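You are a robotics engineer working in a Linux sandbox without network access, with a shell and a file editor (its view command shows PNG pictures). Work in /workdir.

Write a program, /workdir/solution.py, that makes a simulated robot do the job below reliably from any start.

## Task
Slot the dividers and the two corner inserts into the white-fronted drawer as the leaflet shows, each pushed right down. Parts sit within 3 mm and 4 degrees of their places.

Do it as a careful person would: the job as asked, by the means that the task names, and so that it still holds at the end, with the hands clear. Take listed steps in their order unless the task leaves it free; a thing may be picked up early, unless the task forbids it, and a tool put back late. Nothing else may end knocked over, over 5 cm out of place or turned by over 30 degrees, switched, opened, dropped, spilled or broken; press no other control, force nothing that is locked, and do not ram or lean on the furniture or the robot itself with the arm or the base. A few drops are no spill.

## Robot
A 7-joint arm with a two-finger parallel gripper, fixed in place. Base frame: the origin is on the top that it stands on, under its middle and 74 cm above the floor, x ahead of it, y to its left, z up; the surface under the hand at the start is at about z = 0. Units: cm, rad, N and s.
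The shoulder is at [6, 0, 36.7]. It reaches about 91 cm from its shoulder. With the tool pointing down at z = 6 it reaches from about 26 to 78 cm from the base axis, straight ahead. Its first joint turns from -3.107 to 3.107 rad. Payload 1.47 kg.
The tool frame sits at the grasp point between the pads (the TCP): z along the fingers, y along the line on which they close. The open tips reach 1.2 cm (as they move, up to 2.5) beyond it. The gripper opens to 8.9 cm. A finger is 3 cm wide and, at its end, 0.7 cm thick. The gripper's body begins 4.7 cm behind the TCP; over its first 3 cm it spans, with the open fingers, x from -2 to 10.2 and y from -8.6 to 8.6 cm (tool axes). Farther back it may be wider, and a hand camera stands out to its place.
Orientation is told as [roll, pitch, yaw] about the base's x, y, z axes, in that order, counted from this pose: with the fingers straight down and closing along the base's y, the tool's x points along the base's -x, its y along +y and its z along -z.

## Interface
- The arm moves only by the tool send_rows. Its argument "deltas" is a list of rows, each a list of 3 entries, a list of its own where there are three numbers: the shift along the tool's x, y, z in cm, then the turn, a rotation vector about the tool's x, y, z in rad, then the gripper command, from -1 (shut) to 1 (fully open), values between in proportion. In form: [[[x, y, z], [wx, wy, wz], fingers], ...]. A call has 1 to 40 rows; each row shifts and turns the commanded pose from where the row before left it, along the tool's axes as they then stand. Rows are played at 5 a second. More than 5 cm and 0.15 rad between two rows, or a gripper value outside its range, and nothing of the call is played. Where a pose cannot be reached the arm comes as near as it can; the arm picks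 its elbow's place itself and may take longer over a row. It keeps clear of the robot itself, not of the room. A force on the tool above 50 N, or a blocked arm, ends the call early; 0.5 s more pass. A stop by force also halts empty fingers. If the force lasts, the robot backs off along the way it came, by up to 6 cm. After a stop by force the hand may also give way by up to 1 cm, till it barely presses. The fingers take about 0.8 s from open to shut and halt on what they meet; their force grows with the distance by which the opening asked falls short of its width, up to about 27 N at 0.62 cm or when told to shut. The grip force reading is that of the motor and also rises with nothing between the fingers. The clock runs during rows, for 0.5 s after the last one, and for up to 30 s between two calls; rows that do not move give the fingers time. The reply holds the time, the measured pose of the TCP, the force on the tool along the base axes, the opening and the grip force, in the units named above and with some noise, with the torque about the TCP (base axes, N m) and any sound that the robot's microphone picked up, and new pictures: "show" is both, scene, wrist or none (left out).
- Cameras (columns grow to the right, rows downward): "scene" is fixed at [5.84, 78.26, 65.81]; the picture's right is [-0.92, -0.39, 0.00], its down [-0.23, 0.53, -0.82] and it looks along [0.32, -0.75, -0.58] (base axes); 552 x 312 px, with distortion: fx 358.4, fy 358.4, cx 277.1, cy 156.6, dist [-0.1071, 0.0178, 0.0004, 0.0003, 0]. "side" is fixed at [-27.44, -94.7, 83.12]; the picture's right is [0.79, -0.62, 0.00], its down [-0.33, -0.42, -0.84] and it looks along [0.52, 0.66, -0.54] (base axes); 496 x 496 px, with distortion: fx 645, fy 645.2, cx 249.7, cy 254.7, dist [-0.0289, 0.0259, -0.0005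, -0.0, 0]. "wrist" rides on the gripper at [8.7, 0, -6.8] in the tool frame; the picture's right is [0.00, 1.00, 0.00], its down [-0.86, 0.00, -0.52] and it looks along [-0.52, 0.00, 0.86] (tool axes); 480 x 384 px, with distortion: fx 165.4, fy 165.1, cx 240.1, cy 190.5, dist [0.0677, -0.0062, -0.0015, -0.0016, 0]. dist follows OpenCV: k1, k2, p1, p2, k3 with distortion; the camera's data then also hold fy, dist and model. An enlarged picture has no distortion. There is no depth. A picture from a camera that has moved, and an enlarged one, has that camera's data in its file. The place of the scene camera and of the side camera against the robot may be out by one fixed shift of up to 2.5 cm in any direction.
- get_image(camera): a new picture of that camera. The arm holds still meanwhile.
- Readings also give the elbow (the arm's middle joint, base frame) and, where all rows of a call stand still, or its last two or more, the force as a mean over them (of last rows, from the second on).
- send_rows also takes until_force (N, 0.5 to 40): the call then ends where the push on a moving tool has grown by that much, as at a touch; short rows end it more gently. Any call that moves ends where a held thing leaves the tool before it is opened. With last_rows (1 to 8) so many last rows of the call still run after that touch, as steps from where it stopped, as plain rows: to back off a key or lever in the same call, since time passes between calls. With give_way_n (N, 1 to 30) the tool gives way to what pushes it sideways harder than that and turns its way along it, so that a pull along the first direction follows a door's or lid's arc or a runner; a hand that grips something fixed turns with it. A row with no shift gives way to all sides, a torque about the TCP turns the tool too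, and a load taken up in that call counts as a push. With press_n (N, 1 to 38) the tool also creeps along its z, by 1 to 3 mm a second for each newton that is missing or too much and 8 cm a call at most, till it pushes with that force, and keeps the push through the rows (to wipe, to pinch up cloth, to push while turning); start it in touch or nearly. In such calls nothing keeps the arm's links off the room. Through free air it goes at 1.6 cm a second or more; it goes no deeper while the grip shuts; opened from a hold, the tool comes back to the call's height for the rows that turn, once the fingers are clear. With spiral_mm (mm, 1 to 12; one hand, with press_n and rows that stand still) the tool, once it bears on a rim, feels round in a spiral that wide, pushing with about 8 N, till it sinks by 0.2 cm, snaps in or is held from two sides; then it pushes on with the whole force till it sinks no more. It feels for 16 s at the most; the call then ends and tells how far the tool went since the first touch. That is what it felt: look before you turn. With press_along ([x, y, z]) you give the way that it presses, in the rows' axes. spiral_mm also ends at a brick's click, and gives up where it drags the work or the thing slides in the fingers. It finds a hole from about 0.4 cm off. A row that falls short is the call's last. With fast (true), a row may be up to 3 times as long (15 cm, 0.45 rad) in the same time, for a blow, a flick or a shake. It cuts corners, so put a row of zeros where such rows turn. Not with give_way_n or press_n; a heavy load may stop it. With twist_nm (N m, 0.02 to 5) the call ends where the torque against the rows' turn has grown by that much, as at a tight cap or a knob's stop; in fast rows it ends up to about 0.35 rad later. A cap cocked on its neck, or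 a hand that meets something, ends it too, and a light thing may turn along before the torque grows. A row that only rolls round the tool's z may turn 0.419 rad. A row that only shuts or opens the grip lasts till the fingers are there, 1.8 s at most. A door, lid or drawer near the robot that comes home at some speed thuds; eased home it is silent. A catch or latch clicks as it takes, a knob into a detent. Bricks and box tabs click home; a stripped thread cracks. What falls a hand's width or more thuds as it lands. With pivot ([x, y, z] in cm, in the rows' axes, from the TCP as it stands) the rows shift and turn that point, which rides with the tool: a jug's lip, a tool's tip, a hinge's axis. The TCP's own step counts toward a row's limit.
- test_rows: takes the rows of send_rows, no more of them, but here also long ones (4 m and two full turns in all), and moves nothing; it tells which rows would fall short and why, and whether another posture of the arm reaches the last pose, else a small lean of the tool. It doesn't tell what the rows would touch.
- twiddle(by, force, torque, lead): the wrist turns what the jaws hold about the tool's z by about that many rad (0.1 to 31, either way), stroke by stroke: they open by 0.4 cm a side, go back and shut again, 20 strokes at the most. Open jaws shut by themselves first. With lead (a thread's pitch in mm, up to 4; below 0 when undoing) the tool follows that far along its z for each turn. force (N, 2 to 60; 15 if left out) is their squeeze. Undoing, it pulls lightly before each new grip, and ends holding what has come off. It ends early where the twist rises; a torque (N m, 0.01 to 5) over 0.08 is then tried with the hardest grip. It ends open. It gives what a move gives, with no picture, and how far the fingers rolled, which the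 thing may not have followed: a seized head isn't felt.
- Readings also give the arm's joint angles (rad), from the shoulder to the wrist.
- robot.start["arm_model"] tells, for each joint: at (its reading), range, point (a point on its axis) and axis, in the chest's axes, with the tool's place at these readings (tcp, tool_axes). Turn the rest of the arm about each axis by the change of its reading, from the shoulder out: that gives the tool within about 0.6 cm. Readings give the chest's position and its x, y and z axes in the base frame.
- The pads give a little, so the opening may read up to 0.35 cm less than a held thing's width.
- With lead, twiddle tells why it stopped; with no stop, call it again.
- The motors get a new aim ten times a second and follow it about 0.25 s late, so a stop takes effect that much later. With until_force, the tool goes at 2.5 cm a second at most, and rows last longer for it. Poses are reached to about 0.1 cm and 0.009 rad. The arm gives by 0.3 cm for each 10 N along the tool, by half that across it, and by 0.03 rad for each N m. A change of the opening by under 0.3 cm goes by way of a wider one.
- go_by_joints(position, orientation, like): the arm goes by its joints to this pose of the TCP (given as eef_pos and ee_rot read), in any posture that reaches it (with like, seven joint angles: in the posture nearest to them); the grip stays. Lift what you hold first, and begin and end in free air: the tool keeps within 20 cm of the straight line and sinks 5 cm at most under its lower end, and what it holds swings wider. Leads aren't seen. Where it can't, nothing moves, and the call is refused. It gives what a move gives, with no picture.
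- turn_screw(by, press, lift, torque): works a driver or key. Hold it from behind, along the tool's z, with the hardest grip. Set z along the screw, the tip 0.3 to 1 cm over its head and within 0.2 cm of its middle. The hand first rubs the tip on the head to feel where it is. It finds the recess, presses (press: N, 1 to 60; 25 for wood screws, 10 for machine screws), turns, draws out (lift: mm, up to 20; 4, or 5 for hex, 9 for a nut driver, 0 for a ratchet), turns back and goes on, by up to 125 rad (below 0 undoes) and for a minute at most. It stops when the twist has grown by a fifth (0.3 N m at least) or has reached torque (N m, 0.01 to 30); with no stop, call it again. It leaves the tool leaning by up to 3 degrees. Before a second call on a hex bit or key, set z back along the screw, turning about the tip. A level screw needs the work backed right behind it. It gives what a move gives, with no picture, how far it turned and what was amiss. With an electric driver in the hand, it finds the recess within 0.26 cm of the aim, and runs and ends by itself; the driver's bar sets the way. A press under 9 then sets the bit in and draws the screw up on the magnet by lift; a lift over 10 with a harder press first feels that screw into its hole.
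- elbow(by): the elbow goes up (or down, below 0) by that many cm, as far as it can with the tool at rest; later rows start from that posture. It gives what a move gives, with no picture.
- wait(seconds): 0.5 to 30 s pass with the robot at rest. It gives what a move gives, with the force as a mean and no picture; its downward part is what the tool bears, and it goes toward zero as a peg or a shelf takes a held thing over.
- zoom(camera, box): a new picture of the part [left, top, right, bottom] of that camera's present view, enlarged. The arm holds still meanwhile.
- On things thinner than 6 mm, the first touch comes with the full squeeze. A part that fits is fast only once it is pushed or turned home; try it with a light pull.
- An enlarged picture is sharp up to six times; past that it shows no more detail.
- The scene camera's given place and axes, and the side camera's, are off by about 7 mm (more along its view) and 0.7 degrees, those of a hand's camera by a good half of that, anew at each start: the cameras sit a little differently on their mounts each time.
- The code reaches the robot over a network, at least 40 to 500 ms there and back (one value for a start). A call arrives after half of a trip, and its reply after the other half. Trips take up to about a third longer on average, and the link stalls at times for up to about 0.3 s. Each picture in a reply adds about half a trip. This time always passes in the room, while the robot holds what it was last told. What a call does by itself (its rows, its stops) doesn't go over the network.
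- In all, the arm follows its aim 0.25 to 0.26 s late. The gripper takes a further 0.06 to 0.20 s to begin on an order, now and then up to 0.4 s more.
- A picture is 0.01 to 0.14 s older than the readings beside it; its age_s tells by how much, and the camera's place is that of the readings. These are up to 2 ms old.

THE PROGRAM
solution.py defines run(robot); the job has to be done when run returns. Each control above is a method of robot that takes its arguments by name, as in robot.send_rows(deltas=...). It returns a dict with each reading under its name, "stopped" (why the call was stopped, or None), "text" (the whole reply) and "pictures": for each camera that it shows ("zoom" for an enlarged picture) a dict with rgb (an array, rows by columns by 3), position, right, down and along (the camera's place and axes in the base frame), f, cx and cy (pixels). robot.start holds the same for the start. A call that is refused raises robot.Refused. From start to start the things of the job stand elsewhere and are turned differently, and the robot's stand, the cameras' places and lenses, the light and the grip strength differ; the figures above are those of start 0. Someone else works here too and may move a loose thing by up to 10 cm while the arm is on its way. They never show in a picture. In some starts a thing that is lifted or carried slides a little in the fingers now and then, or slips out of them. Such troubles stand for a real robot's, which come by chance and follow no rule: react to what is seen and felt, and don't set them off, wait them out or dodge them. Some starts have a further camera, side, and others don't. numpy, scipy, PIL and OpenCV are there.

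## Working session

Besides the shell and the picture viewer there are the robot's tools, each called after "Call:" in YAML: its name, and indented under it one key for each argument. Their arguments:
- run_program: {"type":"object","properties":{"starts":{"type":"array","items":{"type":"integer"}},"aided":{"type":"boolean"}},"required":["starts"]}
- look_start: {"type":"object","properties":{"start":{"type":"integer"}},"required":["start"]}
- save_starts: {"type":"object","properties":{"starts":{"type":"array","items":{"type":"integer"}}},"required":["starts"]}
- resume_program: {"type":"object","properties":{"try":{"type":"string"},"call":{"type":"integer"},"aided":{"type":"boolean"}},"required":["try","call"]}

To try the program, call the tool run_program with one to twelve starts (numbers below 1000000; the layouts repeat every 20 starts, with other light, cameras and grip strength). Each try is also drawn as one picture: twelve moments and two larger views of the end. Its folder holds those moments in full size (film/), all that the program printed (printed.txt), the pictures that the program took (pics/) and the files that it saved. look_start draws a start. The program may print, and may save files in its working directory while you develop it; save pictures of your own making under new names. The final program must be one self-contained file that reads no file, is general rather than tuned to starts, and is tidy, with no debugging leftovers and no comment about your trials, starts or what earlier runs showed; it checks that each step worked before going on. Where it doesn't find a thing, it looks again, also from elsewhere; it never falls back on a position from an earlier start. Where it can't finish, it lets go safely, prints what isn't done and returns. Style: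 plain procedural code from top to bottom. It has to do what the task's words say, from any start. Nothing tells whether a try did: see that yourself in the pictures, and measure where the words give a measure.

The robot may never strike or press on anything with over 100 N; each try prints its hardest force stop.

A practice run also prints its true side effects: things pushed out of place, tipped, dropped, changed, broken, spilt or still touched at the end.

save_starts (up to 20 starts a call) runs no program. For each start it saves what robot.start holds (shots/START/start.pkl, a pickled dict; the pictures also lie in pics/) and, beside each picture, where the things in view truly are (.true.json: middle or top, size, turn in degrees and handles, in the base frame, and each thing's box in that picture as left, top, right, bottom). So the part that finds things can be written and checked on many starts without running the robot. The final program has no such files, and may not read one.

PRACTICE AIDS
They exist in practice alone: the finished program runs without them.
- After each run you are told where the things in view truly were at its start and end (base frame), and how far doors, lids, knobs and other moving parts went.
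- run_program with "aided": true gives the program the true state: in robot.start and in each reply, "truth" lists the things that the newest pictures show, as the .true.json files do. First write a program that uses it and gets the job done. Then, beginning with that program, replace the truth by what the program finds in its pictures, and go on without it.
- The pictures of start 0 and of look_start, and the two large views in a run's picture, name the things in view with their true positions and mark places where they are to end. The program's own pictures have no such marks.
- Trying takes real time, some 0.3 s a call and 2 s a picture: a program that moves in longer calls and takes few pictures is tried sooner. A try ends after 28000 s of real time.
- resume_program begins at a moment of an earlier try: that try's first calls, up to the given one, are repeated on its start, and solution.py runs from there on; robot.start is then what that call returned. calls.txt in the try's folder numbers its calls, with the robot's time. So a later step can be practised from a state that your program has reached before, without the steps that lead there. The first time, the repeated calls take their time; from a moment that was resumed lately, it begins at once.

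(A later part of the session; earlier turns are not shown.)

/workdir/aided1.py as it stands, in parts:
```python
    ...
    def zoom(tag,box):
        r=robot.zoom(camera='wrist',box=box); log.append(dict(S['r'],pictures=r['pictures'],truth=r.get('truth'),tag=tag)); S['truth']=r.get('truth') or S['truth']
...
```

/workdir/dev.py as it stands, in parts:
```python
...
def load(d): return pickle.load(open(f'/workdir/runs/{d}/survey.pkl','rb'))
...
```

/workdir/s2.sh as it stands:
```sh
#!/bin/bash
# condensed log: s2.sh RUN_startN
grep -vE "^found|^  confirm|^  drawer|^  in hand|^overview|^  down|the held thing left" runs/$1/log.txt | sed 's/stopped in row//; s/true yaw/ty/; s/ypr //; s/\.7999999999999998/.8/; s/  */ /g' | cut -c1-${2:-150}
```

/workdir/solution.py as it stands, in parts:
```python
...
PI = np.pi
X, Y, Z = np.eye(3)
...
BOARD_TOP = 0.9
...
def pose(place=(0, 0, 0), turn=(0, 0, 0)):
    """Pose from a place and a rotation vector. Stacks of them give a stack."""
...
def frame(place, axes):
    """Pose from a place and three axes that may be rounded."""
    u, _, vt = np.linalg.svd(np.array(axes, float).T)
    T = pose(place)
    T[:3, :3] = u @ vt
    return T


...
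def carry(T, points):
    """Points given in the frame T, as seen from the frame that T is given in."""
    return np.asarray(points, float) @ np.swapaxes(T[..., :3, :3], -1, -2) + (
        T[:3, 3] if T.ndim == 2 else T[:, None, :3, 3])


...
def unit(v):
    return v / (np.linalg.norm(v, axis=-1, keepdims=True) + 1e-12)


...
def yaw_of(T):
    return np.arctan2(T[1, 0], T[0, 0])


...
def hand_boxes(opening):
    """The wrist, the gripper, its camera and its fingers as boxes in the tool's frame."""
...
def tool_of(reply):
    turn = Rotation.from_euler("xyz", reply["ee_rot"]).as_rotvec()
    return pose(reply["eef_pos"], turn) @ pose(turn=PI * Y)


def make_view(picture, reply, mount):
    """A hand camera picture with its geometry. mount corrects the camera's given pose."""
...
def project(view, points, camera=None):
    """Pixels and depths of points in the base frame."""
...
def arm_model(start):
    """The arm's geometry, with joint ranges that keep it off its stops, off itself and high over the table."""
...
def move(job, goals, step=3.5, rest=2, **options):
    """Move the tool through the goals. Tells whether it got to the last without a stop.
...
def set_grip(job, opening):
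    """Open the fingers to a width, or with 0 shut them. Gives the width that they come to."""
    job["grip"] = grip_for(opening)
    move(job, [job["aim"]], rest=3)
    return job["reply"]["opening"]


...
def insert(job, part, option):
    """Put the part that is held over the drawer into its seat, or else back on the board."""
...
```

```bash
cd /workdir && cat src/g_job.py devlog.py
```

```text
# ---------------------------------------------------------------- taking and placing

def holding(job, grasp):
    return 0.8 * grasp["width"] - 0.25 < job["reply"]["opening"] < grasp["width"] + 0.35


def pick_up(job, part, option, views):
    """Take a part and carry it to over its new place. Tells whether the hand is there with it."""
    path = travel(job, hover_over(part["pose"] @ option["tool"]), OPEN if part["shape"]["cup"] else option["opening"],
                  option["plans"])
    note("  hover", round(option["cost"], 2), job["reply"]["time"], "slant", np.degrees(PI - tilt_of(job["aim"])).round(),
         "grasp", option["tool"][:3, 3], option["width"], option["opening"], "to", option["end"][:3, 3])
    if part["settled"] and not confirm(job, views + [picture(job)], part):
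        return False
    tool, part["settled"] = part["pose"] @ option["tool"], False
    job["grip"] = grip_for(option["opening"])
    if not move(job, [backed(tool, 4.5)], 2, rest=1):
        return False
    feel(job, tool, 4, 0.5)
    miss = (inv(tool) @ tool_of(job["reply"]))[:3, 3]
    if np.linalg.norm(miss) > 0.6:
        note("  BLOCKED", miss)
        move(job, [backed(tool, 4.5)], 2, rest=0)
        return False
    option["held"] = pose(-miss * [1, 0, 1]) @ option["held"]
    set_grip(job, 0)
    if job["reply"]["opening"] > 0.25:
        feel(job, raised(job["aim"], 1.5), 15, 0.5)
    if not holding(job, option):
        note("  EMPTY", job["reply"]["opening"])
        release(job, option["opening"])
        return False
    return haul(job, part, option, [raised(job["aim"], path[1][2, 3] - job["aim"][2, 3]), *path[1:-1]])


def haul(job, part, grasp, path):
    """Carry the held part along a path. Where the arm can't, take it back. Tells whether it got there."""
    start, ahead = job["aim"], path
    for _ in range(2):
        arrived = move(job, ahead, rest=3)
        if arrived or job["reply"]["stopped"] or not holding(job, grasp):
            break
        job["reply"] = job["robot"].elbow(by=10)
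        ahead = ahead[np.argmin([np.abs(goal - job["aim"]).sum() for goal in ahead]):]
    part["pose"] = job["aim"] @ grasp["held"]
    if not holding(job, grasp):
        note("  LOST", job["reply"]["opening"], job["reply"]["eef_pos"], job["reply"]["time"])
        return False
    if not arrived:
        note("  SHORT")
        move(job, path[np.argmin([np.abs(goal - job["aim"]).sum() for goal in path])::-1])
        set_down(job, part, grasp, raised(start, -1.5) @ grasp["held"])
    return arrived


def release(job, opening):
    set_grip(job, opening)
    move(job, [backed(job["aim"], 4.5)], 2, rest=0)


def set_down(job, part, grasp, end):
    """Lower the held part till it rests at about the pose end, and let it go."""
    goal = end @ inv(grasp["held"])
    if creep(job, raised(goal, 1.8), 5):
        feel(job, raised(goal, -1.5), 5, 0.3)
    note("  set down", round(height_over(job, goal), 2), job["reply"]["opening"])
    release(job, grasp["opening"])
    part["pose"] = end


def put_aside(job, part, grasp):
    """Stand the held part on the board again."""
    move(job, [raised(job["aim"], 2)])
    start, bodies = job["aim"] @ grasp["held"], obstacles(job, part)
    ends = [end for end in resting_places(job, part)[0] if can_set_down(part["shape"], grasp, end, bodies)]
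    if not ends:
        raise Stuck(f"there is no room to put the {part['kind']} part down")
    angles = np.array([job["reply"]["joint angles"]])
    end, path = min(((end, plan) for end in ends for plan in carry_plans(part["shape"], grasp, start, end)),
                    key=lambda pair: effort(job["arm"], angles, pair[1])[0] + 0.01 * len(pair[1]))
    if haul(job, part, grasp, path[1:-1]):
        set_down(job, part, grasp, end)


def shove(job, part, tool, shift, tip):
    """Move a part with the fingertips: push it from behind, or bear lightly on its top and tip it over."""
    note("  SHOVE", "tip" if tip else "push", tool[:3, 3], np.degrees(slant_of(tool)).round(), shift)
    travel(job, hover_over(tool), 0, [[tool, pose(shift) @ tool]])
    if move(job, [backed(tool, 4.5)], 2, rest=1):
        free = feel(job, backed(tool, -0.6 if tip else 0), 2.5, 0.3)
        start = job["aim"]
        if tip and not free and abs(height_over(job, tool)) < 0.6:
            move(job, [pose(shift) @ start], 0.3, press_n=3)
        elif free and not tip:
            feel(job, pose(shift) @ start, 8, 0.5)
            move(job, [pose(-0.4 * unit(shift)) @ job["aim"]], rest=0)
        part["pose"] = pose((job["aim"] - start)[:3, 3]) @ part["pose"]
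        note("  shoved", (job["aim"] - start)[:3, 3], job["reply"]["force"])
    move(job, [backed(job["aim"], 4.5)], 2, rest=0)
    part["settled"] = False


def aim_at_seat(job, part, option):
    """With the part held over the drawer, see where both now are. Gives the tool's pose for the part right down."""
    shape, seat = part["shape"], inv(job["drawer"]) @ option["end"]
    for _ in range(3):
        view = picture(job)
        T, part["pose"] = view["tool"] @ option["held"], None
        if not check_drawer(job, view, (T, shape)):
            return None
        note("  in hand", terr(job, part, T))
        if shape["cup"]:
            T, share = fit_pose([view], shape, T, [0.3, 0, 0.3, 0, 0.05, 0], [], [10, 6, 3, 2])
            if share > 0.4:
                option["held"] = inv(view["tool"]) @ T
        goal = job["drawer"] @ seat @ inv(option["held"])
        if np.linalg.norm((goal - job["aim"])[:2, 3]) < 1.5:
            return goal
        move(job, [raised(goal, height_over(job, goal))], rest=3)
    return None


def lower_in(job, part, grasp, goal):
    """Feed the held part into the drawer, toward the tool's pose goal. Tells whether it went in."""
    mouth = RIM - FLOOR
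    lowest = tip_reach(grasp["width"]) + 0.4 - grasp["tool"][2, 3] + CUP[2] / 2 if part["shape"]["cup"] else -0.6
    for shift in (0, 0.25, -0.25, 0.5, -0.5):
        aim = goal @ pose(shift * X)
        creep(job, raised(aim, mouth + 0.4), 2)
        for force in (2.5, 5):
            if not holding(job, grasp) or feel(job, raised(aim, mouth - 1.8), force, 0.2):
                break
        note("  entry", shift, force, round(mouth - height_over(job, goal), 2), job["reply"]["wrist_torque"])
        if not holding(job, grasp):
            return False
        if height_over(job, goal) < mouth - 1.4:
            break
        move(job, [raised(aim, mouth + 0.8)], 1)
    else:
        return False
    for force in (4, 8):
        if feel(job, raised(goal @ pose(0.5 * shift * X), lowest), force, 0.4) or height_over(job, goal) < max(lowest, 0) + 0.2:
            break
    note("  down", force, round(height_over(job, goal), 2))
    return True


def pressing_pose(job, part, yaw):
    """The tool's pose and opening with the fingertips on a part that is right down in its seat."""
    shape = part["shape"]
    opening = 4.0 if shape["cup"] else 0.0
    place = carry(part["pose"], [HANDLES.get(part["kind"], 0), 0, shape["half"][2] + tip_reach(opening)])
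    return hand_pose(place, yaw), opening


def press_home(job, part, yaw):
    """Push a part in its seat right down with the fingertips, and note whether it then is as low as it should be."""
    top, opening = pressing_pose(job, part, yaw)
    set_grip(job, opening)
    move(job, [raised(top, height_over(job, top))], 1, rest=0)
    for force in (8, 8, 15):
        feel(job, raised(top, -0.6), force, 0.4)
        height = height_over(job, top)
        if height < 0.2:
            break
    move(job, [raised(job["aim"], 5)], 2.5, rest=0)
    note("  pressed", round(height, 2), job["reply"]["time"])
    part.update(fitted=-0.35 < height < 0.2, settled=False)


def insert(job, part, option):
    """Put the part that is held over the drawer into its seat, or else back on the board."""
    goal = aim_at_seat(job, part, option)
    if goal is not None and lower_in(job, part, option, goal):
        set_grip(job, option["width"] + (0.8 if part["shape"]["cup"] else 1.2))
        move(job, [raised(job["aim"], 3 if part["shape"]["cup"] else 4.5)], 2.5, rest=0)
        part["pose"] = goal @ option["held"]
        press_home(job, part, yaw_of(goal))
    elif holding(job, option):
        note("  WON'T GO")
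        put_aside(job, part, option)
        if goal is None:
            move_drawer(job, overview(job, job["drawer"][1, 3])[1])


def seat_around(job, part):
    """The seat that a part is already partly in, if any."""
    for seat in seats_of(job, part):
        gap = inv(seat) @ part["pose"]
        if np.linalg.norm(gap[:2, 3]) < 0.8 and gap[2, 3] < RIM - FLOOR - 1 and np.linalg.norm(turn_of(gap)) < 0.2:
            return seat
    return None


def press_again(job, part, seat):
    """Bring the hand from elsewhere to a part that is in its seat, and push the part right down."""
    part["pose"] = seat
    yaw = yaw_of(seat) + PI * (seat[:3, 0] @ ((job["drawer"] - seat)[:3, 3] + X) < 0)
    top, opening = pressing_pose(job, part, yaw)
    travel(job, raised(top, 7), opening, [[top]])
    press_home(job, part, yaw)


def fit_part(job, part):
    """Look where the part is and take the next step toward its seat, until it is right down in it."""
    pressed = False
    for _ in range(24):
        note(part["kind"], job["reply"]["time"])
        views = locate(job, part)
        seat = None if pressed else seat_around(job, part)
        pressed = seat is not None
        if pressed:
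            press_again(job, part, seat)
        elif option := choose(job, part, part["pose"], insertions(job, part)):
            if pick_up(job, part, option, views):
                insert(job, part, option)
        elif option := plan_regrasp(job, part, part["pose"], other_grasps(job, part["shape"], part["pose"])):
            note("  REGRASP")
            if pick_up(job, part, option, views):
                set_down(job, part, option, option["end"])
        elif option := plan_shove(job, part):
            shove(job, part, **option)
        else:
            note("  NO PLAN")
            part["settled"] = False
        if part["fitted"]:
            return
    raise Stuck(f"the {part['kind']} part can't be brought into its place")


def next_part(job, kind):
    """Of the parts of a kind that have no seat yet, the one nearest the drawer."""
    loose = [part for part in job["parts"] if part["kind"] == kind and part["seat"] is None]
    return min(loose, key=lambda part: np.inf if part["pose"] is None else abs((part["pose"] - job["drawer"])[1, 3]))


def inspect(job):
    """Look at the filled drawer. Feel for each part that doesn't seem right down in its seat, and fit it anew if need be."""
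    views = [look(job, job["drawer"] @ hand_pose([x, y, 18], 0, 0.4)) for x, y in ((-3, 9), (3, 4), (3, -4), (-3, -9))]
    T, share = fit_pose(views, SHAPES["drawer"], job["drawer"], [0.5, 0.5, 0, 0, 0, 0.03], solids(known(job)[1:]), [6, 3, 2])
    if share > 0.4:
        move_drawer(job, T)
    for part in job["parts"]:
        seat = min(seats_of(job, part), key=lambda seat: np.abs(seat - part["pose"]).sum())
        T, share = refine(job, views, part, seat, False)
        rise = (carry(T, part["shape"]["points"]) - carry(seat, part["shape"]["points"]))[:, 2].max()
        note("  inspect", part["kind"], round(share, 2), round(rise, 2))
        if share < 0.25 or rise > 0.3:
            press_again(job, part, seat)
            if not part["fitted"]:
                fit_part(job, part)


def withdraw(job):
    """Lower what the hand may still hold till it rests, let go, and lift the hand clear."""
    if job["grip"] == -1 and job["reply"]["opening"] > 0.25:
        feel(job, raised(job["aim"], BOARD_TOP + 2 - job["aim"][2, 3]), 4)
        release(job, job["reply"]["opening"] + 1.2)
    move(job, [at_least(free_height(job) + 8, job["aim"])])


def run(robot):
    parts = [dict(kind=kind, shape=SHAPES[kind], pose=None, home=None, seat=None, settled=False, fitted=False)
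             for kind, *_ in LEAFLET]
    job = dict(robot=robot, reply=robot.start, aim=tool_of(robot.start), grip=1.0, arm=arm_model(robot.start), parts=parts,
               mount=np.eye(4), board=pose([34, -8, BOARD_TOP]), rng=np.random.default_rng(0), shunned=[])
    try:
        survey(job)
        for kind, *seat in LEAFLET:
            part = next_part(job, kind)
            part["seat"] = seat
            fit_part(job, part)
        inspect(job)
    except (Stuck, robot.Refused) as reason:
        note("STUCK", reason)
        print(f"Stopped: {reason}. Not fitted: {', '.join(part['kind'] for part in parts if not part['fitted']) or 'none'}.")
    withdraw(job)
    note("end", verdict(job))


# ---- development only
import pickle as _pk, traceback as _tb
LOG=[];_F=[];_S=[]
DROPS=0.0
KIND={'lengthwise divider':'lengthwise','long cross divider':'long','medium cross divider':'medium','short cross divider':'short','corner insert':'cup'}
def note(*a,case=None):
    if case:
        job,part,T=case
        LOG.append(dict(call='case',time=job['reply']['time'],T=T,index=[p is part for p in job['parts']].index(True),drawer=job['drawer'],board=job['board'],maple=job['maple'],mount=job['mount'],parts=[{k:v for k,v in p.items() if k!='shape'} for p in job['parts']]))
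    if not _F: _F.append(open('log.txt','w'))
    np.set_printoptions(precision=2,suppress=True,linewidth=200)
    print(*a,file=_F[0],flush=True);LOG.append(dict(call='note',text=' '.join(str(x) for x in a)))
def _things():
    t=_S[0].truth or [];return t['things'] if isinstance(t,dict) else t
def terr(job,part,T):
    k='cup' if part['shape']['cup'] else part['kind']
    e=Rotation.from_matrix(T[:3,:3]).as_euler('ZYX',degrees=True).round()
    s='at %s ypr %s'%(T[:3,3].round(1),e.astype(int))
    c=[x for x in _things() if KIND.get(x['name'])==k]
    if not c: return s
    x=min(c,key=lambda x:np.linalg.norm(np.array(x['centre'])-T[:3,3]))
    return s+' err %s true yaw %g tilt %g'%((T[:3,3]-x['centre']).round(2),x['yaw'],x['tilt'])
_locate=locate
def locate(job,part):
    part['n']=part.get('n',0)+1
    if part['n']>12: raise Stuck('dev limit')
    return _locate(job,part)
def verdict(job):
    bad=[]
    if 'drawer' in job:
        for y in (0,): look(job,job['drawer']@hand_pose([0,y,26],0,0.4))
    th=_things()
    if not th or 'drawer' not in job: return
    for kind,x,y,yaw in LEAFLET:
        k='cup' if kind in('teal','white') else kind
        T=job['drawer']@pose([x,y,FLOOR+SHAPES[kind]['half'][2]],yaw*Z)
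        c=[t for t in th if KIND.get(t['name'])==k]
        t=min(c,key=lambda t:np.linalg.norm(np.array(t['centre'])-T[:3,3])) if c else None
        if t is None or np.linalg.norm(np.array(t['centre'])-T[:3,3])>0.3 or t['tilt']>3: bad.append((kind,None if t is None else ((np.array(t['centre'])-T[:3,3]).round(2),t['tilt'])))
    note('VERDICT',bad or 'ok',job['reply']['time'])
class Spy:
    def __init__(s,robot):
        s.r=robot;s.start=robot.start;s.Refused=robot.Refused;s.last=robot.start;s.truth=robot.start.get('truth');_S.append(s);s.n=0;s.cool=0
        s.rng=np.random.default_rng(int(np.asarray(list(robot.start['pictures'].values())[0]['rgb']).sum()))
    def __getattr__(s,name):
        def call(**kw):
            r=None
            if name=='send_rows' and DROPS: r=s.drop(kw)
            if r is None: r=getattr(s.r,name)(**kw)
            if 'eef_pos' in r: s.last=r
            if r.get('truth'): s.truth=r['truth']
            q={k:v for k,v in r.items() if k not in('pictures','text','truth')};q['call']=name;q['args']={k:v for k,v in kw.items() if k!='deltas'}
            if r.get('pictures'):
                q={**{k:v for k,v in s.last.items() if k not in('pictures','text','truth')},**q};q['truth']=r.get('truth')
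                q['pictures']={k:dict(p,rgb=cv2.imencode('.png',p['rgb'])[1]) for k,p in r['pictures'].items()}
            LOG.append(q)
            short=[r[k] for k in r if k.startswith('out of reach')];heard=[l for l in r['text'].split('\n') if 'heard' in l]
            if 'eef_pos' in r and (short or heard or (r['stopped'] and "row's line" not in r['stopped'])):
                note('     !',name,r['time'],r['eef_pos'],'F',r['force'],'op',r['opening'],(r['stopped'] or '')[:70],short,heard)
            return r
        return call
    def drop(s,kw):
        rows=kw['deltas']
        if 'until_force' in kw or len(rows)<9 or any(x[2]!=-1 for x in rows) or not 0.3<s.last['opening']<7: return None
        s.n+=1
        if s.rng.random()>DROPS or s.cool>s.n: return None
        s.cool=s.n+4
        k=int(s.rng.integers(0,len(rows)-5));g=min(1,(s.last['opening']+0.9)/4.43-1)
        note('     DROP at row',k,'of',len(rows))
        r=s.r.send_rows(deltas=rows[:k]+[[a,b,g] for a,b,_ in rows[k:k+3]]+[[[0,0,0],[0,0,0],g]]*3+[[[0,0,0],[0,0,0],-1]]*5)
        return dict(r,stopped='the held thing left the tool; the commanded pose is now the measured one')
RESUME=None
if RESUME:
    import base64
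    def survey(job):
        c=_pk.loads(base64.b64decode(RESUME));job.update({k:c[k] for k in('drawer','board','maple','mount')})
        for p,q in zip(job['parts'],c['parts']): p.update(q);p.setdefault('seat',None)
        part=job['parts'][c['index']];part.update(pose=c['T'],settled=False);job['grip']=-1 if job['reply']['opening']<1 else 1
        fit_part(job,part);raise Stuck('resumed part done')
_run=run
def run(robot):
    try: _run(Spy(robot))
    except Exception: note(_tb.format_exc());print('CRASH')
    finally: _pk.dump(LOG,open('log.pkl','wb'))
```

```bash
cd /workdir && cat src/b_see.py src/c_find.py
```

```text
# ---------------------------------------------------------------- pictures

def tool_of(reply):
    turn = Rotation.from_euler("xyz", reply["ee_rot"]).as_rotvec()
    return pose(reply["eef_pos"], turn) @ pose(turn=PI * Y)


def make_view(picture, reply, mount):
    """A hand camera picture with its geometry. mount corrects the camera's given pose."""
    given = frame(picture["position"], [picture["right"], picture["down"], picture["along"]])
    image = np.asarray(picture["rgb"], np.float32)
    return dict(image=image[:len(image) // 2 * 2, :len(image[0]) // 2 * 2], given=given, camera=given @ mount,
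                tool=tool_of(reply), opening=reply["opening"],
                f=np.array([picture["f"], picture.get("fy", picture["f"])]),
                centre=np.array([picture["cx"], picture["cy"]]), dist=picture.get("dist", np.zeros(5)))


def project(view, points, camera=None):
    """Pixels and depths of points in the base frame."""
    camera = view["camera"] if camera is None else camera
    q = (points - camera[:3, 3]) @ camera[:3, :3]
    depth = np.maximum(q[..., 2], 1e-3)
    x, y = q[..., 0] / depth, q[..., 1] / depth
    k1, k2, p1, p2, _ = view["dist"]
    r2 = np.minimum(x * x + y * y, 5)
    gain = 1 + k1 * r2 + k2 * r2 * r2
    flat = np.stack([x * gain + 2 * p1 * x * y + p2 * (r2 + 2 * x * x),
                     y * gain + p1 * (r2 + 2 * y * y) + 2 * p2 * x * y], -1)
    return flat * view["f"] + view["centre"], depth


def in_sight(view, points, bodies):
    """Which points are hidden neither by the bodies (pose, boxes) nor by the hand."""
    eye = view["camera"][:3, 3]
    seen = ray_entry(eye, points - eye, view["tool"], hand_boxes(view["opening"]), -0.1) > 1
    for T, boxes in bodies:
        seen &= ray_entry(eye, points - eye, T, boxes, 0.04) > 1
    return seen


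def shows(view, shape, T, stride=1):
    """Which of a shape's edge points face this camera. A cup's round edges show only as outlines."""
    rays = (view["camera"][:3, 3] - T[..., :3, 3])[..., None, :] @ T[..., :3, :3] - shape["points"][::stride]
    face, flank = ((rays * shape[key][::stride]).sum(-1) >= 0 for key in ("face", "flank"))
    return face != flank if shape["cup"] else face | flank


def find_edges(view, shape, T, bodies, reach):
    """Look for the shape's edges up to reach pixels from where the pose T puts them.

    Gives the numbers of the edge points in sight, the pixels found for them, the
    edges' normals in the picture and their strengths (0 where there is none).
    """
    points = carry(T, shape["points"])
    pixels, depth = project(view, points)
    along = project(view, points + 0.01 * shape["along"] @ T[:3, :3].T)[0] - pixels
    height, width = view["image"].shape[:2]
    usable = (depth > 1) & np.all((pixels > reach + 3) & (pixels < np.array([width, height]) - reach - 4), 1)
    usable &= np.linalg.norm(along, axis=1) * depth / view["f"][0] > 0.003
    index = np.flatnonzero(usable & shows(view, shape, T))
    index = index[in_sight(view, points[index], bodies + [(T, shape["boxes"])])]
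    pixels, along = pixels[index], unit(along[index])
    normal = along[:, ::-1] * [-1, 1]
    toward = project(view, points[index] + 0.01 * shape["bright"][index] @ T[:3, :3].T)[0] - pixels
    sign = np.sign((toward * normal).sum(1))[:, None]
    steps = np.arange(-reach - 1, reach + 1.01, 0.25)
    spots = (pixels[:, None, None] + steps[:, None] * normal[:, None, None]
             + np.array([-1, 0, 1])[:, None, None] * along[:, None, None])
    profile = np.stack([map_coordinates(view["image"][..., c], [spots[..., 1], spots[..., 0]], order=1).mean(1)
                        for c in range(3)], -1)
    slope = 4 * gaussian_filter1d(profile, 2.5, axis=1, order=1)[:, 3:-3]
    slope /= 20 + profile.mean((1, 2), keepdims=True)
    steps = steps[3:-3]
    size = np.sqrt((slope ** 2).mean(2))
    size = np.where(sign * slope.sum(2) < 0, 0, size)
    peak = (size[:, 1:-1] >= size[:, :-2]) & (size[:, 1:-1] > size[:, 2:])
    k = 1 + np.argmax(peak * size[:, 1:-1] / (1 + (steps[1:-1] / reach) ** 2), 1)
    a, b, c = (size[np.arange(len(k)), k + d] for d in (-1, 0, 1))
    offset = steps[k] + 0.125 * (a - c) / np.minimum(a - 2 * b + c, -1e-9)
    return index, pixels + offset[:, None] * normal, normal, b * peak.any(1)


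def fit_pose(views, shape, T, slack, bodies, reaches, mount_slack=None):
    """Move a shape from the pose T till its edges lie on those in the views.

    slack tells how far it may shift and turn along its own axes. With
    mount_slack the camera's mount is fitted too. Gives the pose and the share
    of the edges in sight that were matched.
    """
    slack = np.concatenate([slack, np.zeros(6) if mount_slack is None else mount_slack])
    free = slack > 0
    start, cameras, x, share = T, [view["camera"] for view in views], np.zeros(12), 0.0

    def unpack(values):
        x[free] = values
        return start @ pose(x[:3], x[3:6]), pose(x[6:9], x[9:])

    def misses(values):
        body, mount = unpack(values)
        points = carry(body, shape["points"])
        return np.concatenate([((project(view, points[index], camera @ mount)[0] - pixels) * normal).sum(1) * weight
                               for view, camera, (index, pixels, normal, weight) in zip(views, cameras, found)]
                              + [0.3 * values / slack[free]])

    for reach in reaches:
        found = [find_edges(view, shape, T, bodies, reach) for view in views]
        found = [(index, pixels, normal, np.clip(size / 0.04 - 0.25, 0, 1)) for index, pixels, normal, size in found]
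        result = least_squares(misses, x[free], loss="cauchy", f_scale=0.2 * reach, x_scale=slack[free], max_nfev=25)
        T, mount = unpack(result.x)
        for view, camera in zip(views, cameras):
            view["camera"] = camera @ mount
        weights = np.concatenate([weight for _, _, _, weight in found])
        share = np.sum((np.abs(result.fun[:len(weights)]) < 0.7 * weights) & (weights > 0.2)) / (len(weights) + 10)
    return T, share


def depth_map(view, T, boxes, shrink=0.0):
    """The depth of a body at every second pixel of a view (inf where it isn't seen)."""
    height, width = view["image"].shape[:2]
    if "rays" not in view:
        pixels = np.stack(np.meshgrid(np.arange(0.5, width, 2), np.arange(0.5, height, 2)), -1).reshape(-1, 1, 2)
        flat = cv2.undistortPoints((pixels - view["centre"]) / view["f"], np.eye(3), np.array(view["dist"], float))
        view["rays"] = np.insert(flat[:, 0], 2, 1, axis=1)
    camera = view["camera"]
    return ray_entry(camera[:3, 3], view["rays"] @ camera[:3, :3].T, T, boxes, shrink).reshape(height // 2, width // 2)


# ---------------------------------------------------------------- searching

def edge_maps(view):
    """How much of an edge there is near each pixel, for eight directions of its normal."""
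    if "edges" not in view:
        image = cv2.GaussianBlur(view["image"], (0, 0), 0.7)
        image = image / 8, 20 + image.mean(2, keepdims=True)
        gx, gy = (cv2.Sobel(image[0], cv2.CV_32F, 1 - k, k) / image[1] for k in (0, 1))
        size = np.array([np.sqrt(((np.cos(a) * gx + np.sin(a) * gy) ** 2).mean(2)) for a in np.arange(8) * PI / 8],
                        np.float32)
        size = np.maximum(size - 1.3 * np.roll(size, 4, 0), 0)
        view["edges"] = np.array([cv2.GaussianBlur(s * s / (s * s + 0.02 ** 2), (0, 0), 1.0) for s in size])
    return view["edges"]


def pixel_index(view, pixels, depth):
    """Rows and columns of the pixels, and whether they are in the picture."""
    height, width = view["image"].shape[:2]
    columns, rows = np.rint(np.clip(pixels[..., 0], -1, width)), np.rint(np.clip(pixels[..., 1], -1, height))
    inside = (columns >= 0) & (columns < width) & (rows >= 0) & (rows < height) & (depth > 1)
    return (rows * inside).astype(int), (columns * inside).astype(int), inside


def edge_evidence(view, points, ahead):
    """Edge strength at points, for edges that run toward the points ahead."""
    pixels, depth = project(view, points)
    along = project(view, ahead)[0] - pixels
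    direction = np.rint(np.arctan2(along[..., 0], -along[..., 1]) * 8 / PI).astype(int) % 8
    rows, columns, inside = pixel_index(view, pixels, depth)
    return edge_maps(view)[direction, rows, columns] * inside


def best_apart(poses, values, count):
    """The numbers of the best poses, leaving out those that are much like a better one."""
    order = np.argsort(-values)[:20 * count]
    cells = np.rint(np.concatenate([poses[order, :3, 3] / 1.5, 3 * poses[order, :3, 0], 2 * poses[order, :3, 1]], 1))
    return order[np.sort(np.unique(cells, axis=0, return_index=True)[1])[:count]]


def climb(score, poses, slack, counts, rng):
    """Improve poses by random steps that shrink, keeping fewer of them each round. The best comes first."""
    values = score(poses)
    for n, count in enumerate(counts):
        best = best_apart(poses, values, count)
        poses, values = poses[best], values[best]
        copies = max(4, 600 // len(poses))
        steps = rng.normal(size=(len(poses) * copies, 6)) * slack * 0.8 ** n
        steps *= rng.random(steps.shape) < 0.6
        tries = np.repeat(poses, copies, 0) @ pose(steps[:, :3], steps[:, 3:])
        results = score(tries).reshape(-1, copies)
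        better = results.max(1) > values
        winners = np.arange(len(poses)) * copies + results.argmax(1)
        poses[better], values[better] = tries[winners[better]], results.max(1)[better]
    return poses[np.argsort(-values)]


def search_drawer(view, rng):
    """The best pose for the drawer in one picture from above, and the share of its edges found."""
    shape = SHAPES["drawer"]
    points = shape["points"][::7]
    ahead = points + 0.1 * shape["along"][::7]

    def score(poses):
        return np.concatenate([edge_evidence(view, carry(some, points), carry(some, ahead)).mean(1)
                               for some in np.array_split(poses, 1 + len(poses) // 4000)])

    x, y = view["tool"][:2, 3]
    x, y, yaw = (grid.ravel() for grid in np.meshgrid(x + np.arange(-12, 12, 0.7), y + np.arange(-30, 30, 0.7),
                                                      np.arange(-0.6, 0.61, 0.05)))
    poses = pose(np.stack([x, y, np.full_like(x, BOARD_TOP)], 1), np.outer(yaw, Z))
    best = climb(score, poses, [0.4, 0.4, 0.4, 0, 0, 0.02], [300, 200, 100, 50, 20, 10], rng)[0]
    return fit_pose([view], shape, best, [1, 1, 1, 0.02, 0.02, 0.05], [], [4, 3, 2])


def log_colours(view):
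    """The logarithm of the colour at every second pixel, and the depth of the hand there."""
    image = cv2.resize(view["image"], None, fx=0.5, fy=0.5, interpolation=cv2.INTER_AREA)
    return np.log(image + 16), depth_map(view, view["tool"], hand_boxes(view["opening"]), -0.15)


def maple_colour(view, drawer):
    image, hand = log_colours(view)
    return np.median(image[depth_map(view, drawer, SHAPES["drawer"]["boxes"][1:]) < hand], 0)


def colour_odds(view, maple):
    """For each colour, how much every second pixel speaks for it (up to 1) or against it (down to -1.5)."""
    if "odds" not in view:
        image, view["hand"] = log_colours(view)
        tones, likely = (image - maple) @ TONES.T, {}
        for name, (mean, spread, fade) in COLOURS.items():
            miss = tones - mean
            miss[..., 1] += fade * miss[..., 0]
            likely[name] = (1 + ((miss / spread) ** 2).sum(2) / 6) ** -4.5 / np.prod(spread)
        total = sum(likely.values())
        view["odds"] = {name: np.clip(0.5 * np.log(p / (total - p + 1e-9) + 1e-9) + 0.3, -1.5, 1)
                        for name, p in likely.items()}
    return view["odds"]


def backdrop(view, colour, maple, known):
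    """What a view tells about a part of this colour beyond the known things.

    Gives the evidence for its colour, how far an edge may count as the part's, and the depth of those things.
    """
    odds = colour_odds(view, maple)[colour].copy()
    trust = np.clip(1 + 0.45 * cv2.dilate(odds, np.ones((3, 3))), 0, 1)
    depth = view["hand"]
    cache = view.setdefault("depths", {})
    for T, shape in known:
        key = T.tobytes()
        if key not in cache:
            cache[key] = depth_map(view, T, shape["boxes"], -0.1)
        if shape["colour"] == colour:
            odds[np.isfinite(cache[key])] = np.minimum(odds[np.isfinite(cache[key])], 0)
        depth = np.minimum(depth, cache[key])
    return odds, trust, depth


def colour_evidence(view, odds, known_depth, points):
    """Colour evidence at points (0 where they are hidden), and whether they are in sight."""
    pixels, depth = project(view, points)
    rows, columns, inside = pixel_index(view, pixels, depth)
    seen = inside & (depth < known_depth[rows // 2, columns // 2] + 0.4)
    return odds[rows // 2, columns // 2] * seen, seen


def part_score(views, backdrops, shape, poses, stride):
    """How well the colours and edges in the views bear out each of the poses of a part (about 1 at best)."""
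    points = shape["points"][::stride]
    body, ahead = carry(poses, shape["body"]), carry(poses, points + 0.1 * shape["along"][::stride])
    points = carry(poses, points)
    colours = edges = 0
    for view, (odds, trust, depth) in zip(views, backdrops):
        colours += np.array(colour_evidence(view, odds, depth, body))
        weight, seen = colour_evidence(view, trust, depth, points)
        seen &= shows(view, shape, poses, stride)
        edges += np.array([(weight * edge_evidence(view, points, ahead) - 0.25) * seen, seen])
    return 0.6 * (colours[0] / (colours[1] + 1)).mean(1) + 2 * (edges[0] / (edges[1] + 1)).mean(1)


def unrest(gaps):
    """How unlikely poses are, by the gaps between their points and all else: they float, or they cut into things."""
    return 0.15 * np.maximum(gaps.min(1) - 0.7, 0) + 2 * (gaps < -0.2).mean(1)


def search_part(job, views, part, upright):
    """The few poses of a part that the views bear out best, with the known things set aside."""
    rng, shape = job["rng"], part["shape"]
    backdrops = [backdrop(view, shape["colour"], job["maple"], known(job, part)) for view in views]
    corner, cell = job["board"][:3, 3] - [22, 47, BOARD_TOP + 0.7], 0.7
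    grid = corner + cell * (np.stack(np.indices((66, 133, 24)), -1) + 0.5)
    votes, sights = sum(np.array(colour_evidence(view, odds, depth, grid))
                        for view, (odds, _, depth) in zip(views, backdrops))
    gaps = clearance(grid, solids(known(job, part)) + racks(job) + [ground(job)], 3.0)
    votes = np.where(gaps < -0.3, -1, votes / (sights + 1))

    def sample(field, poses, points, order):
        return map_coordinates(field, np.moveaxis((carry(poses, points) - corner) / cell - 0.5, -1, 0), order=order, mode="nearest")

    def rough_score(poses):
        afloat = np.maximum(sample(gaps, poses, shape["body"], 0).min(1) - 1.3, 0)
        return 0.6 * sample(votes, poses, shape["body"], 0).mean(1) - 0.15 * afloat

    def score(poses):
        return part_score(views, backdrops, shape, poses, 5) - unrest(sample(gaps, poses, shape["points"][::3], 1))

    count = 40000 if upright else 120000
    weights = np.maximum(votes.ravel(), 0.001) ** 2
    spots = grid.reshape(-1, 3)[rng.choice(votes.size, count, p=weights / weights.sum())]
    poses = pose(spots, np.outer(rng.uniform(-PI, PI, count), Z))
    if upright:
        poses[:, 2, 3] = job["board"][2, 3] + shape["half"][2]
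    else:
        quarters = np.array([0 * X, X, -X, 2 * X, Y, -Y])[rng.integers(6, size=count)] * PI / 2
        poses = poses @ pose(turn=rng.normal(size=(count, 3)) * [0.6, 0.3, 0] * rng.random((count, 1))) @ pose(turn=quarters)
    poses = poses[best_apart(poses, np.concatenate([rough_score(some) for some in np.split(poses, 10)]), 1500)]

    turn = 0.7 / shape["half"][0]
    slack = [0.7, 0.4, 0, 0, 0, turn] if upright else [0.7, 0.6, 0.6, 0.2, turn, turn]
    counts = [200, 100, 50, 25, 12, 6] if upright else [500, 300, 200, 150, 100, 50, 25, 12, 6]
    return climb(score, poses, slack, counts, rng)
```

```bash
cd /workdir && ./s2.sh 019_start24 190 | head -70; ls runs/019_start24/pics | head; python3 - <<'P'
import pickle
L=pickle.load(open('runs/019_start24/log.pkl','rb'))
for i,r in enumerate(L):
    if r['call']=='note' and 'BLOCKED' in r['text']:
        q=L[i-1]; print(i,q['time'],q['eef_pos'],q['ee_rot'],q['force'],q['wrist_torque'],q['opening'],q['stopped'],q['joint angles'])
P
```

```text
lengthwise 210.8
 search 0 0.78 0.75 at [33.8 14.1 3.7] [-180 0 0] err [ 0.01 -0.01 -0.02] ty 0 tilt 0 245.6
 SHOVE tip [34.57 14.75 8.86] 0.0 [-0. 4. 0.]
 shoved [ 0.08 4.09 -1.4 ] [-0.2, -0.4, 0.7]
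lengthwise 293.0
 ! refused [29.89 27.18 20.5 ] [-0.27 -0.79 1.36 2.7 0.88 0.68 0.35] [-0.45 -0.74 1.15 2.51 0.73 1. -0.41] it found no way there; nothing moved
 search 0 1.14 0.86 at [33.8 16.9 1.9] [ 0 0 -76] err [ 0.04 -0.08 0.11] ty 0 tilt 76 337.0
 SHOVE push [20.26 17.45 4.57] 0.0 [7.7 0. 0. ]
 ! refused [23.04 21.86 20.63] [-0.19 -0.9 1.1 2.77 0.91 1.16 0.77] [-0.31 -0.7 0.97 2.55 0.65 1.18 -0.12] it found no way there; nothing moved
 ! refused [20.26 17.42 16. ] [-0.07 -1.16 1.24 2.99 1.19 1.21 1.65] [-0.6 -0.62 0.97 2.29 0.53 1.28 1.31] it found no way there; nothing moved
 ! refused [20.26 17.42 16. ] [-0.05 -1.11 1.22 2.99 1.17 1.17 1.66] [-0.73 -0.57 1.21 2.48 0.66 1. 1.22] it found no way there; nothing moved
 ! refused [20.26 17.42 16. ] [-0.07 -1.15 1.24 2.99 1.19 1.2 1.65] [-0.73 -0.57 1.21 2.48 0.66 1. 1.22] it found no way there; nothing moved
 shoved [7.3 0. 0. ] [0.7, 0.0, 0.8]
lengthwise 403.9
 search 0 0.99 0.84 at [41.1 16.1 1.8] [ 0 0 -78] err [ 0.09 -0.02 0.09] ty 0 tilt 79 437.8
 REGRASP
 hover 0.17 470.8 slant 0.0 grasp [ 9.18 -1.29 0.28] 5.5 7.3 to [37.55 12.77 8.23]
 set down 0.05 5.5
lengthwise 492.7
 search 0 0.77 0.71 at [37.6 12.7 8.3] [ 0 0 -89] err [ 0.07 -0.08 0.12] ty 0 tilt 90 534.4
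 REGRASP
 hover 0.31 556.5 slant 61.0 grasp [ 0.29 -0.63 2.91] 0.6 3.4 to [33.53 19.78 3.68]
 BLOCKED [ 0.01 0.04 -1.93]
lengthwise 561.4
 search 0 0.77 0.8 at [37.6 12.7 8.3] [180 0 90] err [ 0.08 -0.08 0.12] ty 0 tilt 90 600.4
 REGRASP
 hover 0.29 628.6 slant 61.0 grasp [0.16 0.7 3.16] 0.6 3.4 to [33.53 19.78 3.68]
 BLOCKED [ 0.01 0.01 -1.79]
lengthwise 633.5
 search 0 0.78 0.73 at [37.6 12.7 8.3] [180 0 89] err [ 0.09 -0.09 0.12] ty 0 tilt 90 671.8
 REGRASP
 hover 0.3 695.5 slant 61.0 grasp [-0.72 0.68 3.1 ] 0.6 3.4 to [33.53 19.78 3.68]
 BLOCKED [ 0.05 0.06 -1.83]
lengthwise 700.6
 search 0 0.74 0.75 at [37.6 12.7 8.3] [ 0 0 -90] err [ 0.08 -0.08 0.15] ty 0 tilt 90 740.0
 REGRASP
 hover 0.25 774.1 slant 61.0 grasp [-0.51 -0.61 2.82] 0.6 3.4 to [33.53 19.78 3.68]
 BLOCKED [-0.02 -0.06 -1.96]
lengthwise 779.0
 search 0 0.74 0.76 at [37.6 12.7 8.3] [ 0 0 -89] err [ 0.08 -0.08 0.1 ] ty 0 tilt 90 818.4
 REGRASP
 hover 0.25 852.1 slant 61.0 grasp [ 0.26 -0.59 2.74] 0.6 3.4 to [33.53 19.78 3.68]
 BLOCKED [-0.03 -0.06 -2. ]
lengthwise 857.1
 search 0 0.81 0.79 at [37.6 12.7 8.3] [ 0 0 -89] err [ 0.07 -0.07 0.07] ty 0 tilt 90 896.1
 REGRASP
 hover 0.25 932.1 slant 61.0 grasp [ 0.06 -0.61 2.82] 0.6 3.4 to [33.53 19.78 3.68]
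 BLOCKED [-0.05 -0.06 -1.87]
lengthwise 937.1
 search 0 0.79 0.77 at [37.6 12.7 8.3] [ 0 0 -89] err [ 0.07 -0.08 0.11] ty 0 tilt 90 975.9
 REGRASP
 hover 0.25 1010.1 slant 61.0 grasp [-0.39 -0.6 2.78] 0.6 3.4 to [33.53 19.78 3.68]
 BLOCKED [-0.04 -0.09 -1.81]
lengthwise 1015.0
 search 0 0.78 0.76 at [37.6 12.7 8.3] [180 0 89] err [ 0.07 -0.07 0.13] ty 0 tilt 90 1058.0
 REGRASP
 hover 0.29 1086.9 slant 61.0 grasp [1.19 0.59 2.73] 0.6 3.4 to [33.53 19.78 3.68]
 BLOCKED [ 0.01 0.03 -2.11]
lengthwise 1091.8
 search 0 0.77 0.79 at [37.6 12.7 8.3] [ 0 0 -89] err [ 0.07 -0.08 0.1 ] ty 0 tilt 90 1131.0
 REGRASP
 hover 0.25 1164.9 slant 61.0 grasp [-0.63 -0.63 2.89] 0.6 3.4 to [33.53 19.78 3.68]
 BLOCKED [-0.04 -0.1 -1.72]
lengthwise 1169.9
STUCK dev limit
VERDICT [('lengthwise', (array([ 3.15, 23.33, 3.72]), 90)), ('lengthwise', (array([ 3.15, 15.83, 3.72]), 90)), ('lengthwise', (array([3.15, 8.33, 3.72]), 90)), ('long', (array([ -6.85, -22.7
end None
128_zoom.json
128_zoom.png
136_wrist.json
136_wrist.png
137_zoom.json
137_zoom.png
142_wrist.json
142_wrist.png
143_zoom.json
143_zoom.png
184 560.3 [37.87, 17.29, 9.98] [1.052, 0.0, -3.134] [0.2, 0.5, 1.2] [0.15, 0.03, 0.03] 3.44 stopped in row 7: the force on the tool changed by as much as was asked; the commanded pose now lies on the row's line, as far along as the tool got [0.506, 0.775, 0.405, 1.92, -0.805, 1.59, 1.415]
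225 632.3 [37.43, 17.44, 9.9] [1.061, -0.001, -3.133] [-0.7, 0.3, 1.9] [0.11, 0.0, 0.01] 3.46 stopped in row 7: the force on the tool changed by as much as was asked; the commanded pose now lies on the row's line, as far along as the tool got [0.517, 0.778, 0.405, 1.922, -0.799, 1.597, 1.421]
266 699.4 [38.37, 17.37, 9.98] [1.057, -0.001, -3.138] [0.4, 0.3, -0.6] [0.03, 0.02, 0.0] 3.4 stopped in row 7: the force on the tool changed by as much as was asked; the commanded pose now lies on the row's line, as far along as the tool got [0.49, 0.792, 0.421, 1.897, -0.817, 1.611, 1.415]
309 777.8 [37.08, 17.22, 9.98] [-1.06, -0.002, 0.008] [-0.2, 0.6, 2.7] [0.19, -0.01, -0.01] 3.41 stopped in row 7: the force on the tool changed by as much as was asked; the commanded pose now lies on the row's line, as far along as the tool got [0.428, 0.799, 0.506, 1.932, -0.846, 1.635, -1.676]
352 855.9 [37.87, 17.17, 9.95] [-1.054, 0.002, 0.0] [0.2, 0.0, 2.3] [0.18, 0.04, 0.01] 3.41 stopped in row 7: the force on the tool changed by as much as was asked; the commanded pose now lies on the row's line, as far along as the tool got [0.408, 0.812, 0.513, 1.911, -0.857, 1.644, -1.686]
395 935.9 [37.69, 17.15, 9.88] [-1.05, 0.0, -0.007] [0.4, 1.0, 2.3] [0.21, -0.04, -0.02] 3.4 stopped in row 8: the force on the tool changed by as much as was asked; the commanded pose now lies on the row's line, as far along as the tool got [0.436, 0.798, 0.48, 1.918, -0.834, 1.623, -1.693]
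438 1013.8 [37.23, 17.03, 9.91] [-1.052, -0.004, 0.0] [0.5, 0.1, 1.3] [0.06, -0.01, -0.01] 3.36 stopped in row 7: the force on the tool changed by as much as was asked; the commanded pose now lies on the row's line, as far along as the tool got [0.407, 0.801, 0.52, 1.934, -0.853, 1.637, -1.669]
482 1090.6 [36.4, 17.28, 9.99] [1.057, 0.0, -3.141] [-1.2, -1.3, 3.1] [0.2, 0.03, 0.06] 3.3 stopped in row 7: the force on the tool changed by as much as was asked; the commanded pose now lies on the row's line, as far along as the tool got [0.536, 0.754, 0.391, 1.953, -0.773, 1.576, 1.433]
525 1168.8 [36.99, 17.05, 9.89] [-1.051, -0.004, 0.004] [-0.1, 0.5, 4.6] [0.27, 0.01, 0.02] 3.41 stopped in row 8: the force on the tool changed by as much as was asked; the commanded pose now lies on the row's line, as far along as the tool got [0.384, 0.808, 0.548, 1.941, -0.866, 1.644, -1.656]
```

View /workdir/runs/019_start24/film.png

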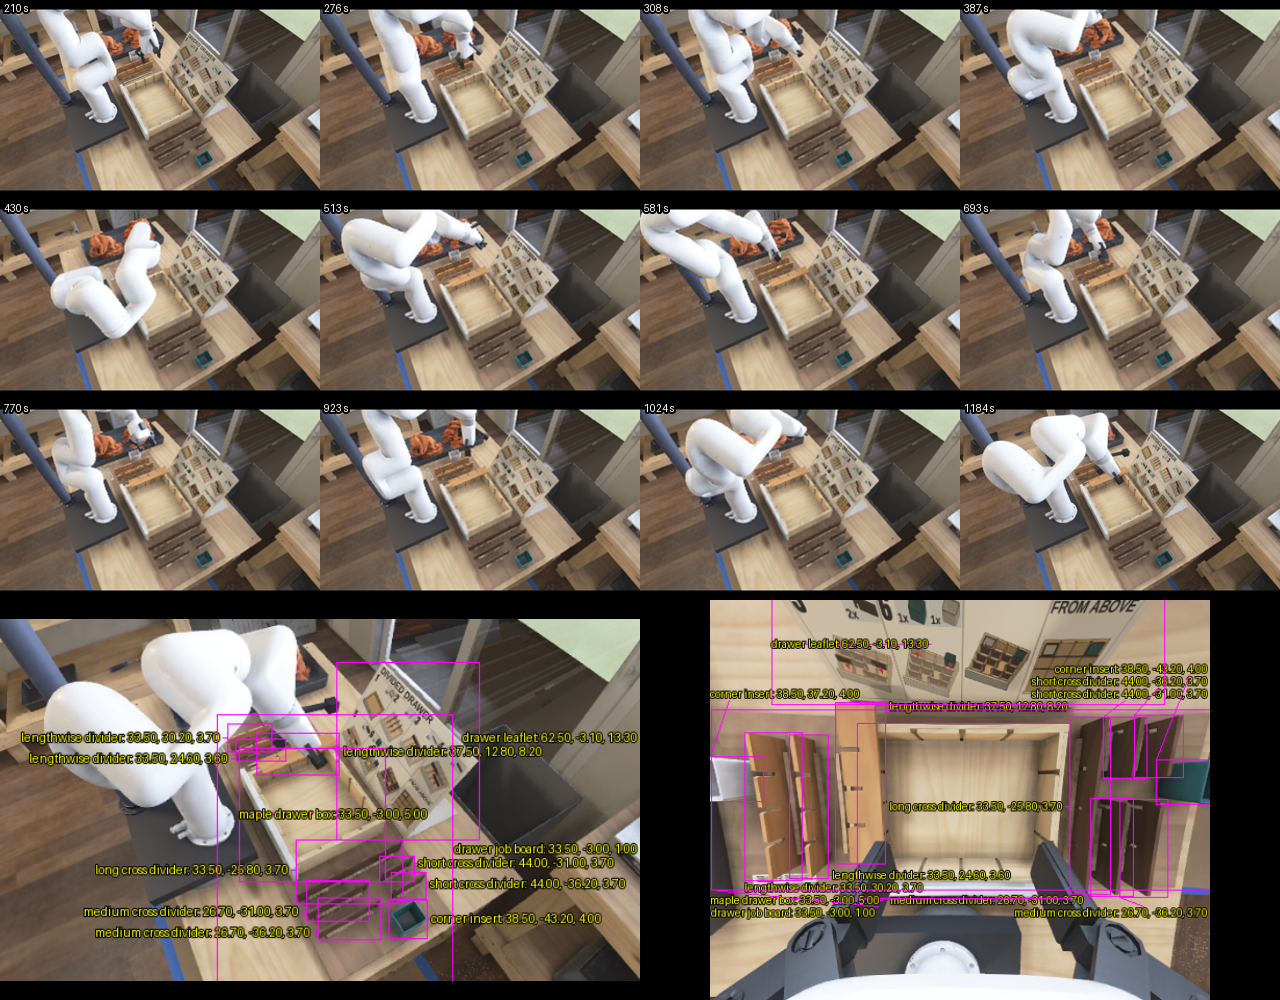

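```bash
cd /workdir && cat src/*.py > solution.py && cat >> solution.py <<'P'

import pickle
def note(*a,**k): pass
def run(robot):
    job = dict(robot=robot, reply=robot.start, aim=tool_of(robot.start), grip=1.0, arm=arm_model(robot.start), parts=[],
               mount=np.eye(4), board=pose([34, -8, BOARD_TOP]), rng=np.random.default_rng(0), shunned=[])
    cam=robot.start['pictures']['scene']; out=[]
    eye=np.array(cam['position']); place=np.array([36,22,36.])
    d=unit(eye-place)
    for mode in (0,1):
        # tool x points away from the camera
        x=-d; z=unit(-Z-(-Z@x)*x); y=np.cross(z,x)
        T=frame(place,[x,y,z])
        if mode: T=T@pose(turn=PI/2*Z*(1 if abs(yaw_of(T@pose(turn=PI/2*Z)))<abs(yaw_of(T@pose(turn=-PI/2*Z))) else -1))
        move(job,[T],rest=3)
        for op in ((8.9,6,3.4,1.8,0) if not mode else (3.4,)):
            set_grip(job,op); move(job,[job['aim']],rest=3)
            v=make_view(cam,job['reply'],np.eye(4))
            px,dep=project(v,carry(T,[0,0,-9]))
            h=v['f'][0]*15/dep
            r=robot.zoom(camera='scene',box=[int(px[0]-h),int(max(px[1]-h,0)),int(px[0]+h),int(px[1]+h)])
            out.append((r['pictures']['zoom'],{k:job['reply'][k] for k in('eef_pos','ee_rot','opening')}))
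    pickle.dump(out,open('g.pkl','wb'))
P
```

```text
(no output)
```

Call:
run_program:
  starts: [0]
  aided: true

```text
start 0: the program ran to its end; ended at 32 s after 20 calls; force stops 0; side effects: none; picture: runs/020_start0/film.png
truly, at the start (base frame, cm): lengthwise divider middle [33.5, 24.8, 3.7], turned 0.0 degrees; lengthwise divider middle [33.5, 30.0, 3.7], turned 0.0 degrees; lengthwise divider middle [33.5, 35.2, 3.7], turned 0.0 degrees; long cross divider middle [33.5, -20.8, 3.7], turned 0.0 degrees; medium cross divider middle [26.7, -26.0, 3.7], turned 0.0 degrees; medium cross divider middle [26.7, -31.2, 3.7], turned 0.0 degrees; short cross divider middle [44.0, -26.0, 3.7], turned 0.0 degrees; short cross divider middle [44.0, -31.2, 3.7], turned 0.0 degrees; corner insert middle [44.9, 40.7, 4.0], turned -102.0 degrees; corner insert middle [42.2, -37.8, 4.0], turned 118.0 degrees; maple drawer box middle [33.4, 2.0, 5.0], turned -90.0 degrees; drawer leaflet middle [61.8, 2.0, 13.3], turned -90.0 degrees; drawer job board middle [33.5, 2.0, 1.0], turned -90.0 degrees
truly, at the end (base frame, cm): lengthwise divider middle [33.5, 24.8, 3.7], turned 0.0 degrees; lengthwise divider middle [33.5, 30.0, 3.7], turned 0.0 degrees; lengthwise divider middle [33.5, 35.2, 3.7], turned 0.0 degrees; long cross divider middle [33.5, -20.8, 3.7], turned 0.0 degrees; medium cross divider middle [26.7, -26.0, 3.7], turned 0.0 degrees; medium cross divider middle [26.7, -31.2, 3.7], turned 0.0 degrees; short cross divider middle [44.0, -26.0, 3.7], turned 0.0 degrees; short cross divider middle [44.0, -31.2, 3.7], turned 0.0 degrees; corner insert middle [44.9, 40.7, 4.0], turned -102.0 degrees; corner insert middle [42.2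, -37.8, 4.0], turned 118.0 degrees; maple drawer box middle [33.4, 2.0, 5.0], turned -90.0 degrees; drawer job board middle [33.5, 2.0, 1.0], turned -90.0 degrees; drawer leaflet middle [61.8, 2.0, 13.3], turned -90.0 degrees
```

```bash
cd /workdir && cat > t38.py <<'P'
import pickle,cv2,numpy as np,sys
sys.path.insert(0,'.')
import solution as S
out=pickle.load(open('runs/020_start0/g.pkl','rb'));ims=[]
for p,r in out:
    v=S.make_view(p,r,np.eye(4));T=v['tool'];im=np.ascontiguousarray(p['rgb'][...,::-1]);k=500/im.shape[0];im=cv2.resize(im,None,fx=k,fy=k)
    side=len(ims)==5
    for lo,hi in S.hand_boxes(r['opening']):
        c=[[0,lo[1],lo[2]],[0,hi[1],lo[2]],[0,hi[1],hi[2]],[0,lo[1],hi[2]]] if not side else [[lo[0],0,lo[2]],[hi[0],0,lo[2]],[hi[0],0,hi[2]],[lo[0],0,hi[2]]]
        px=S.project(v,S.carry(T,c))[0]*k
        cv2.polylines(im,[px.astype(np.int32)],True,(0,0,255),1)
    ims.append(cv2.resize(im,(500,500)))
cv2.imwrite('v/a.png',np.vstack([np.hstack(ims[:3]),np.hstack(ims[3:])]))
P
python3 t38.py
```

```text
(no output)
```

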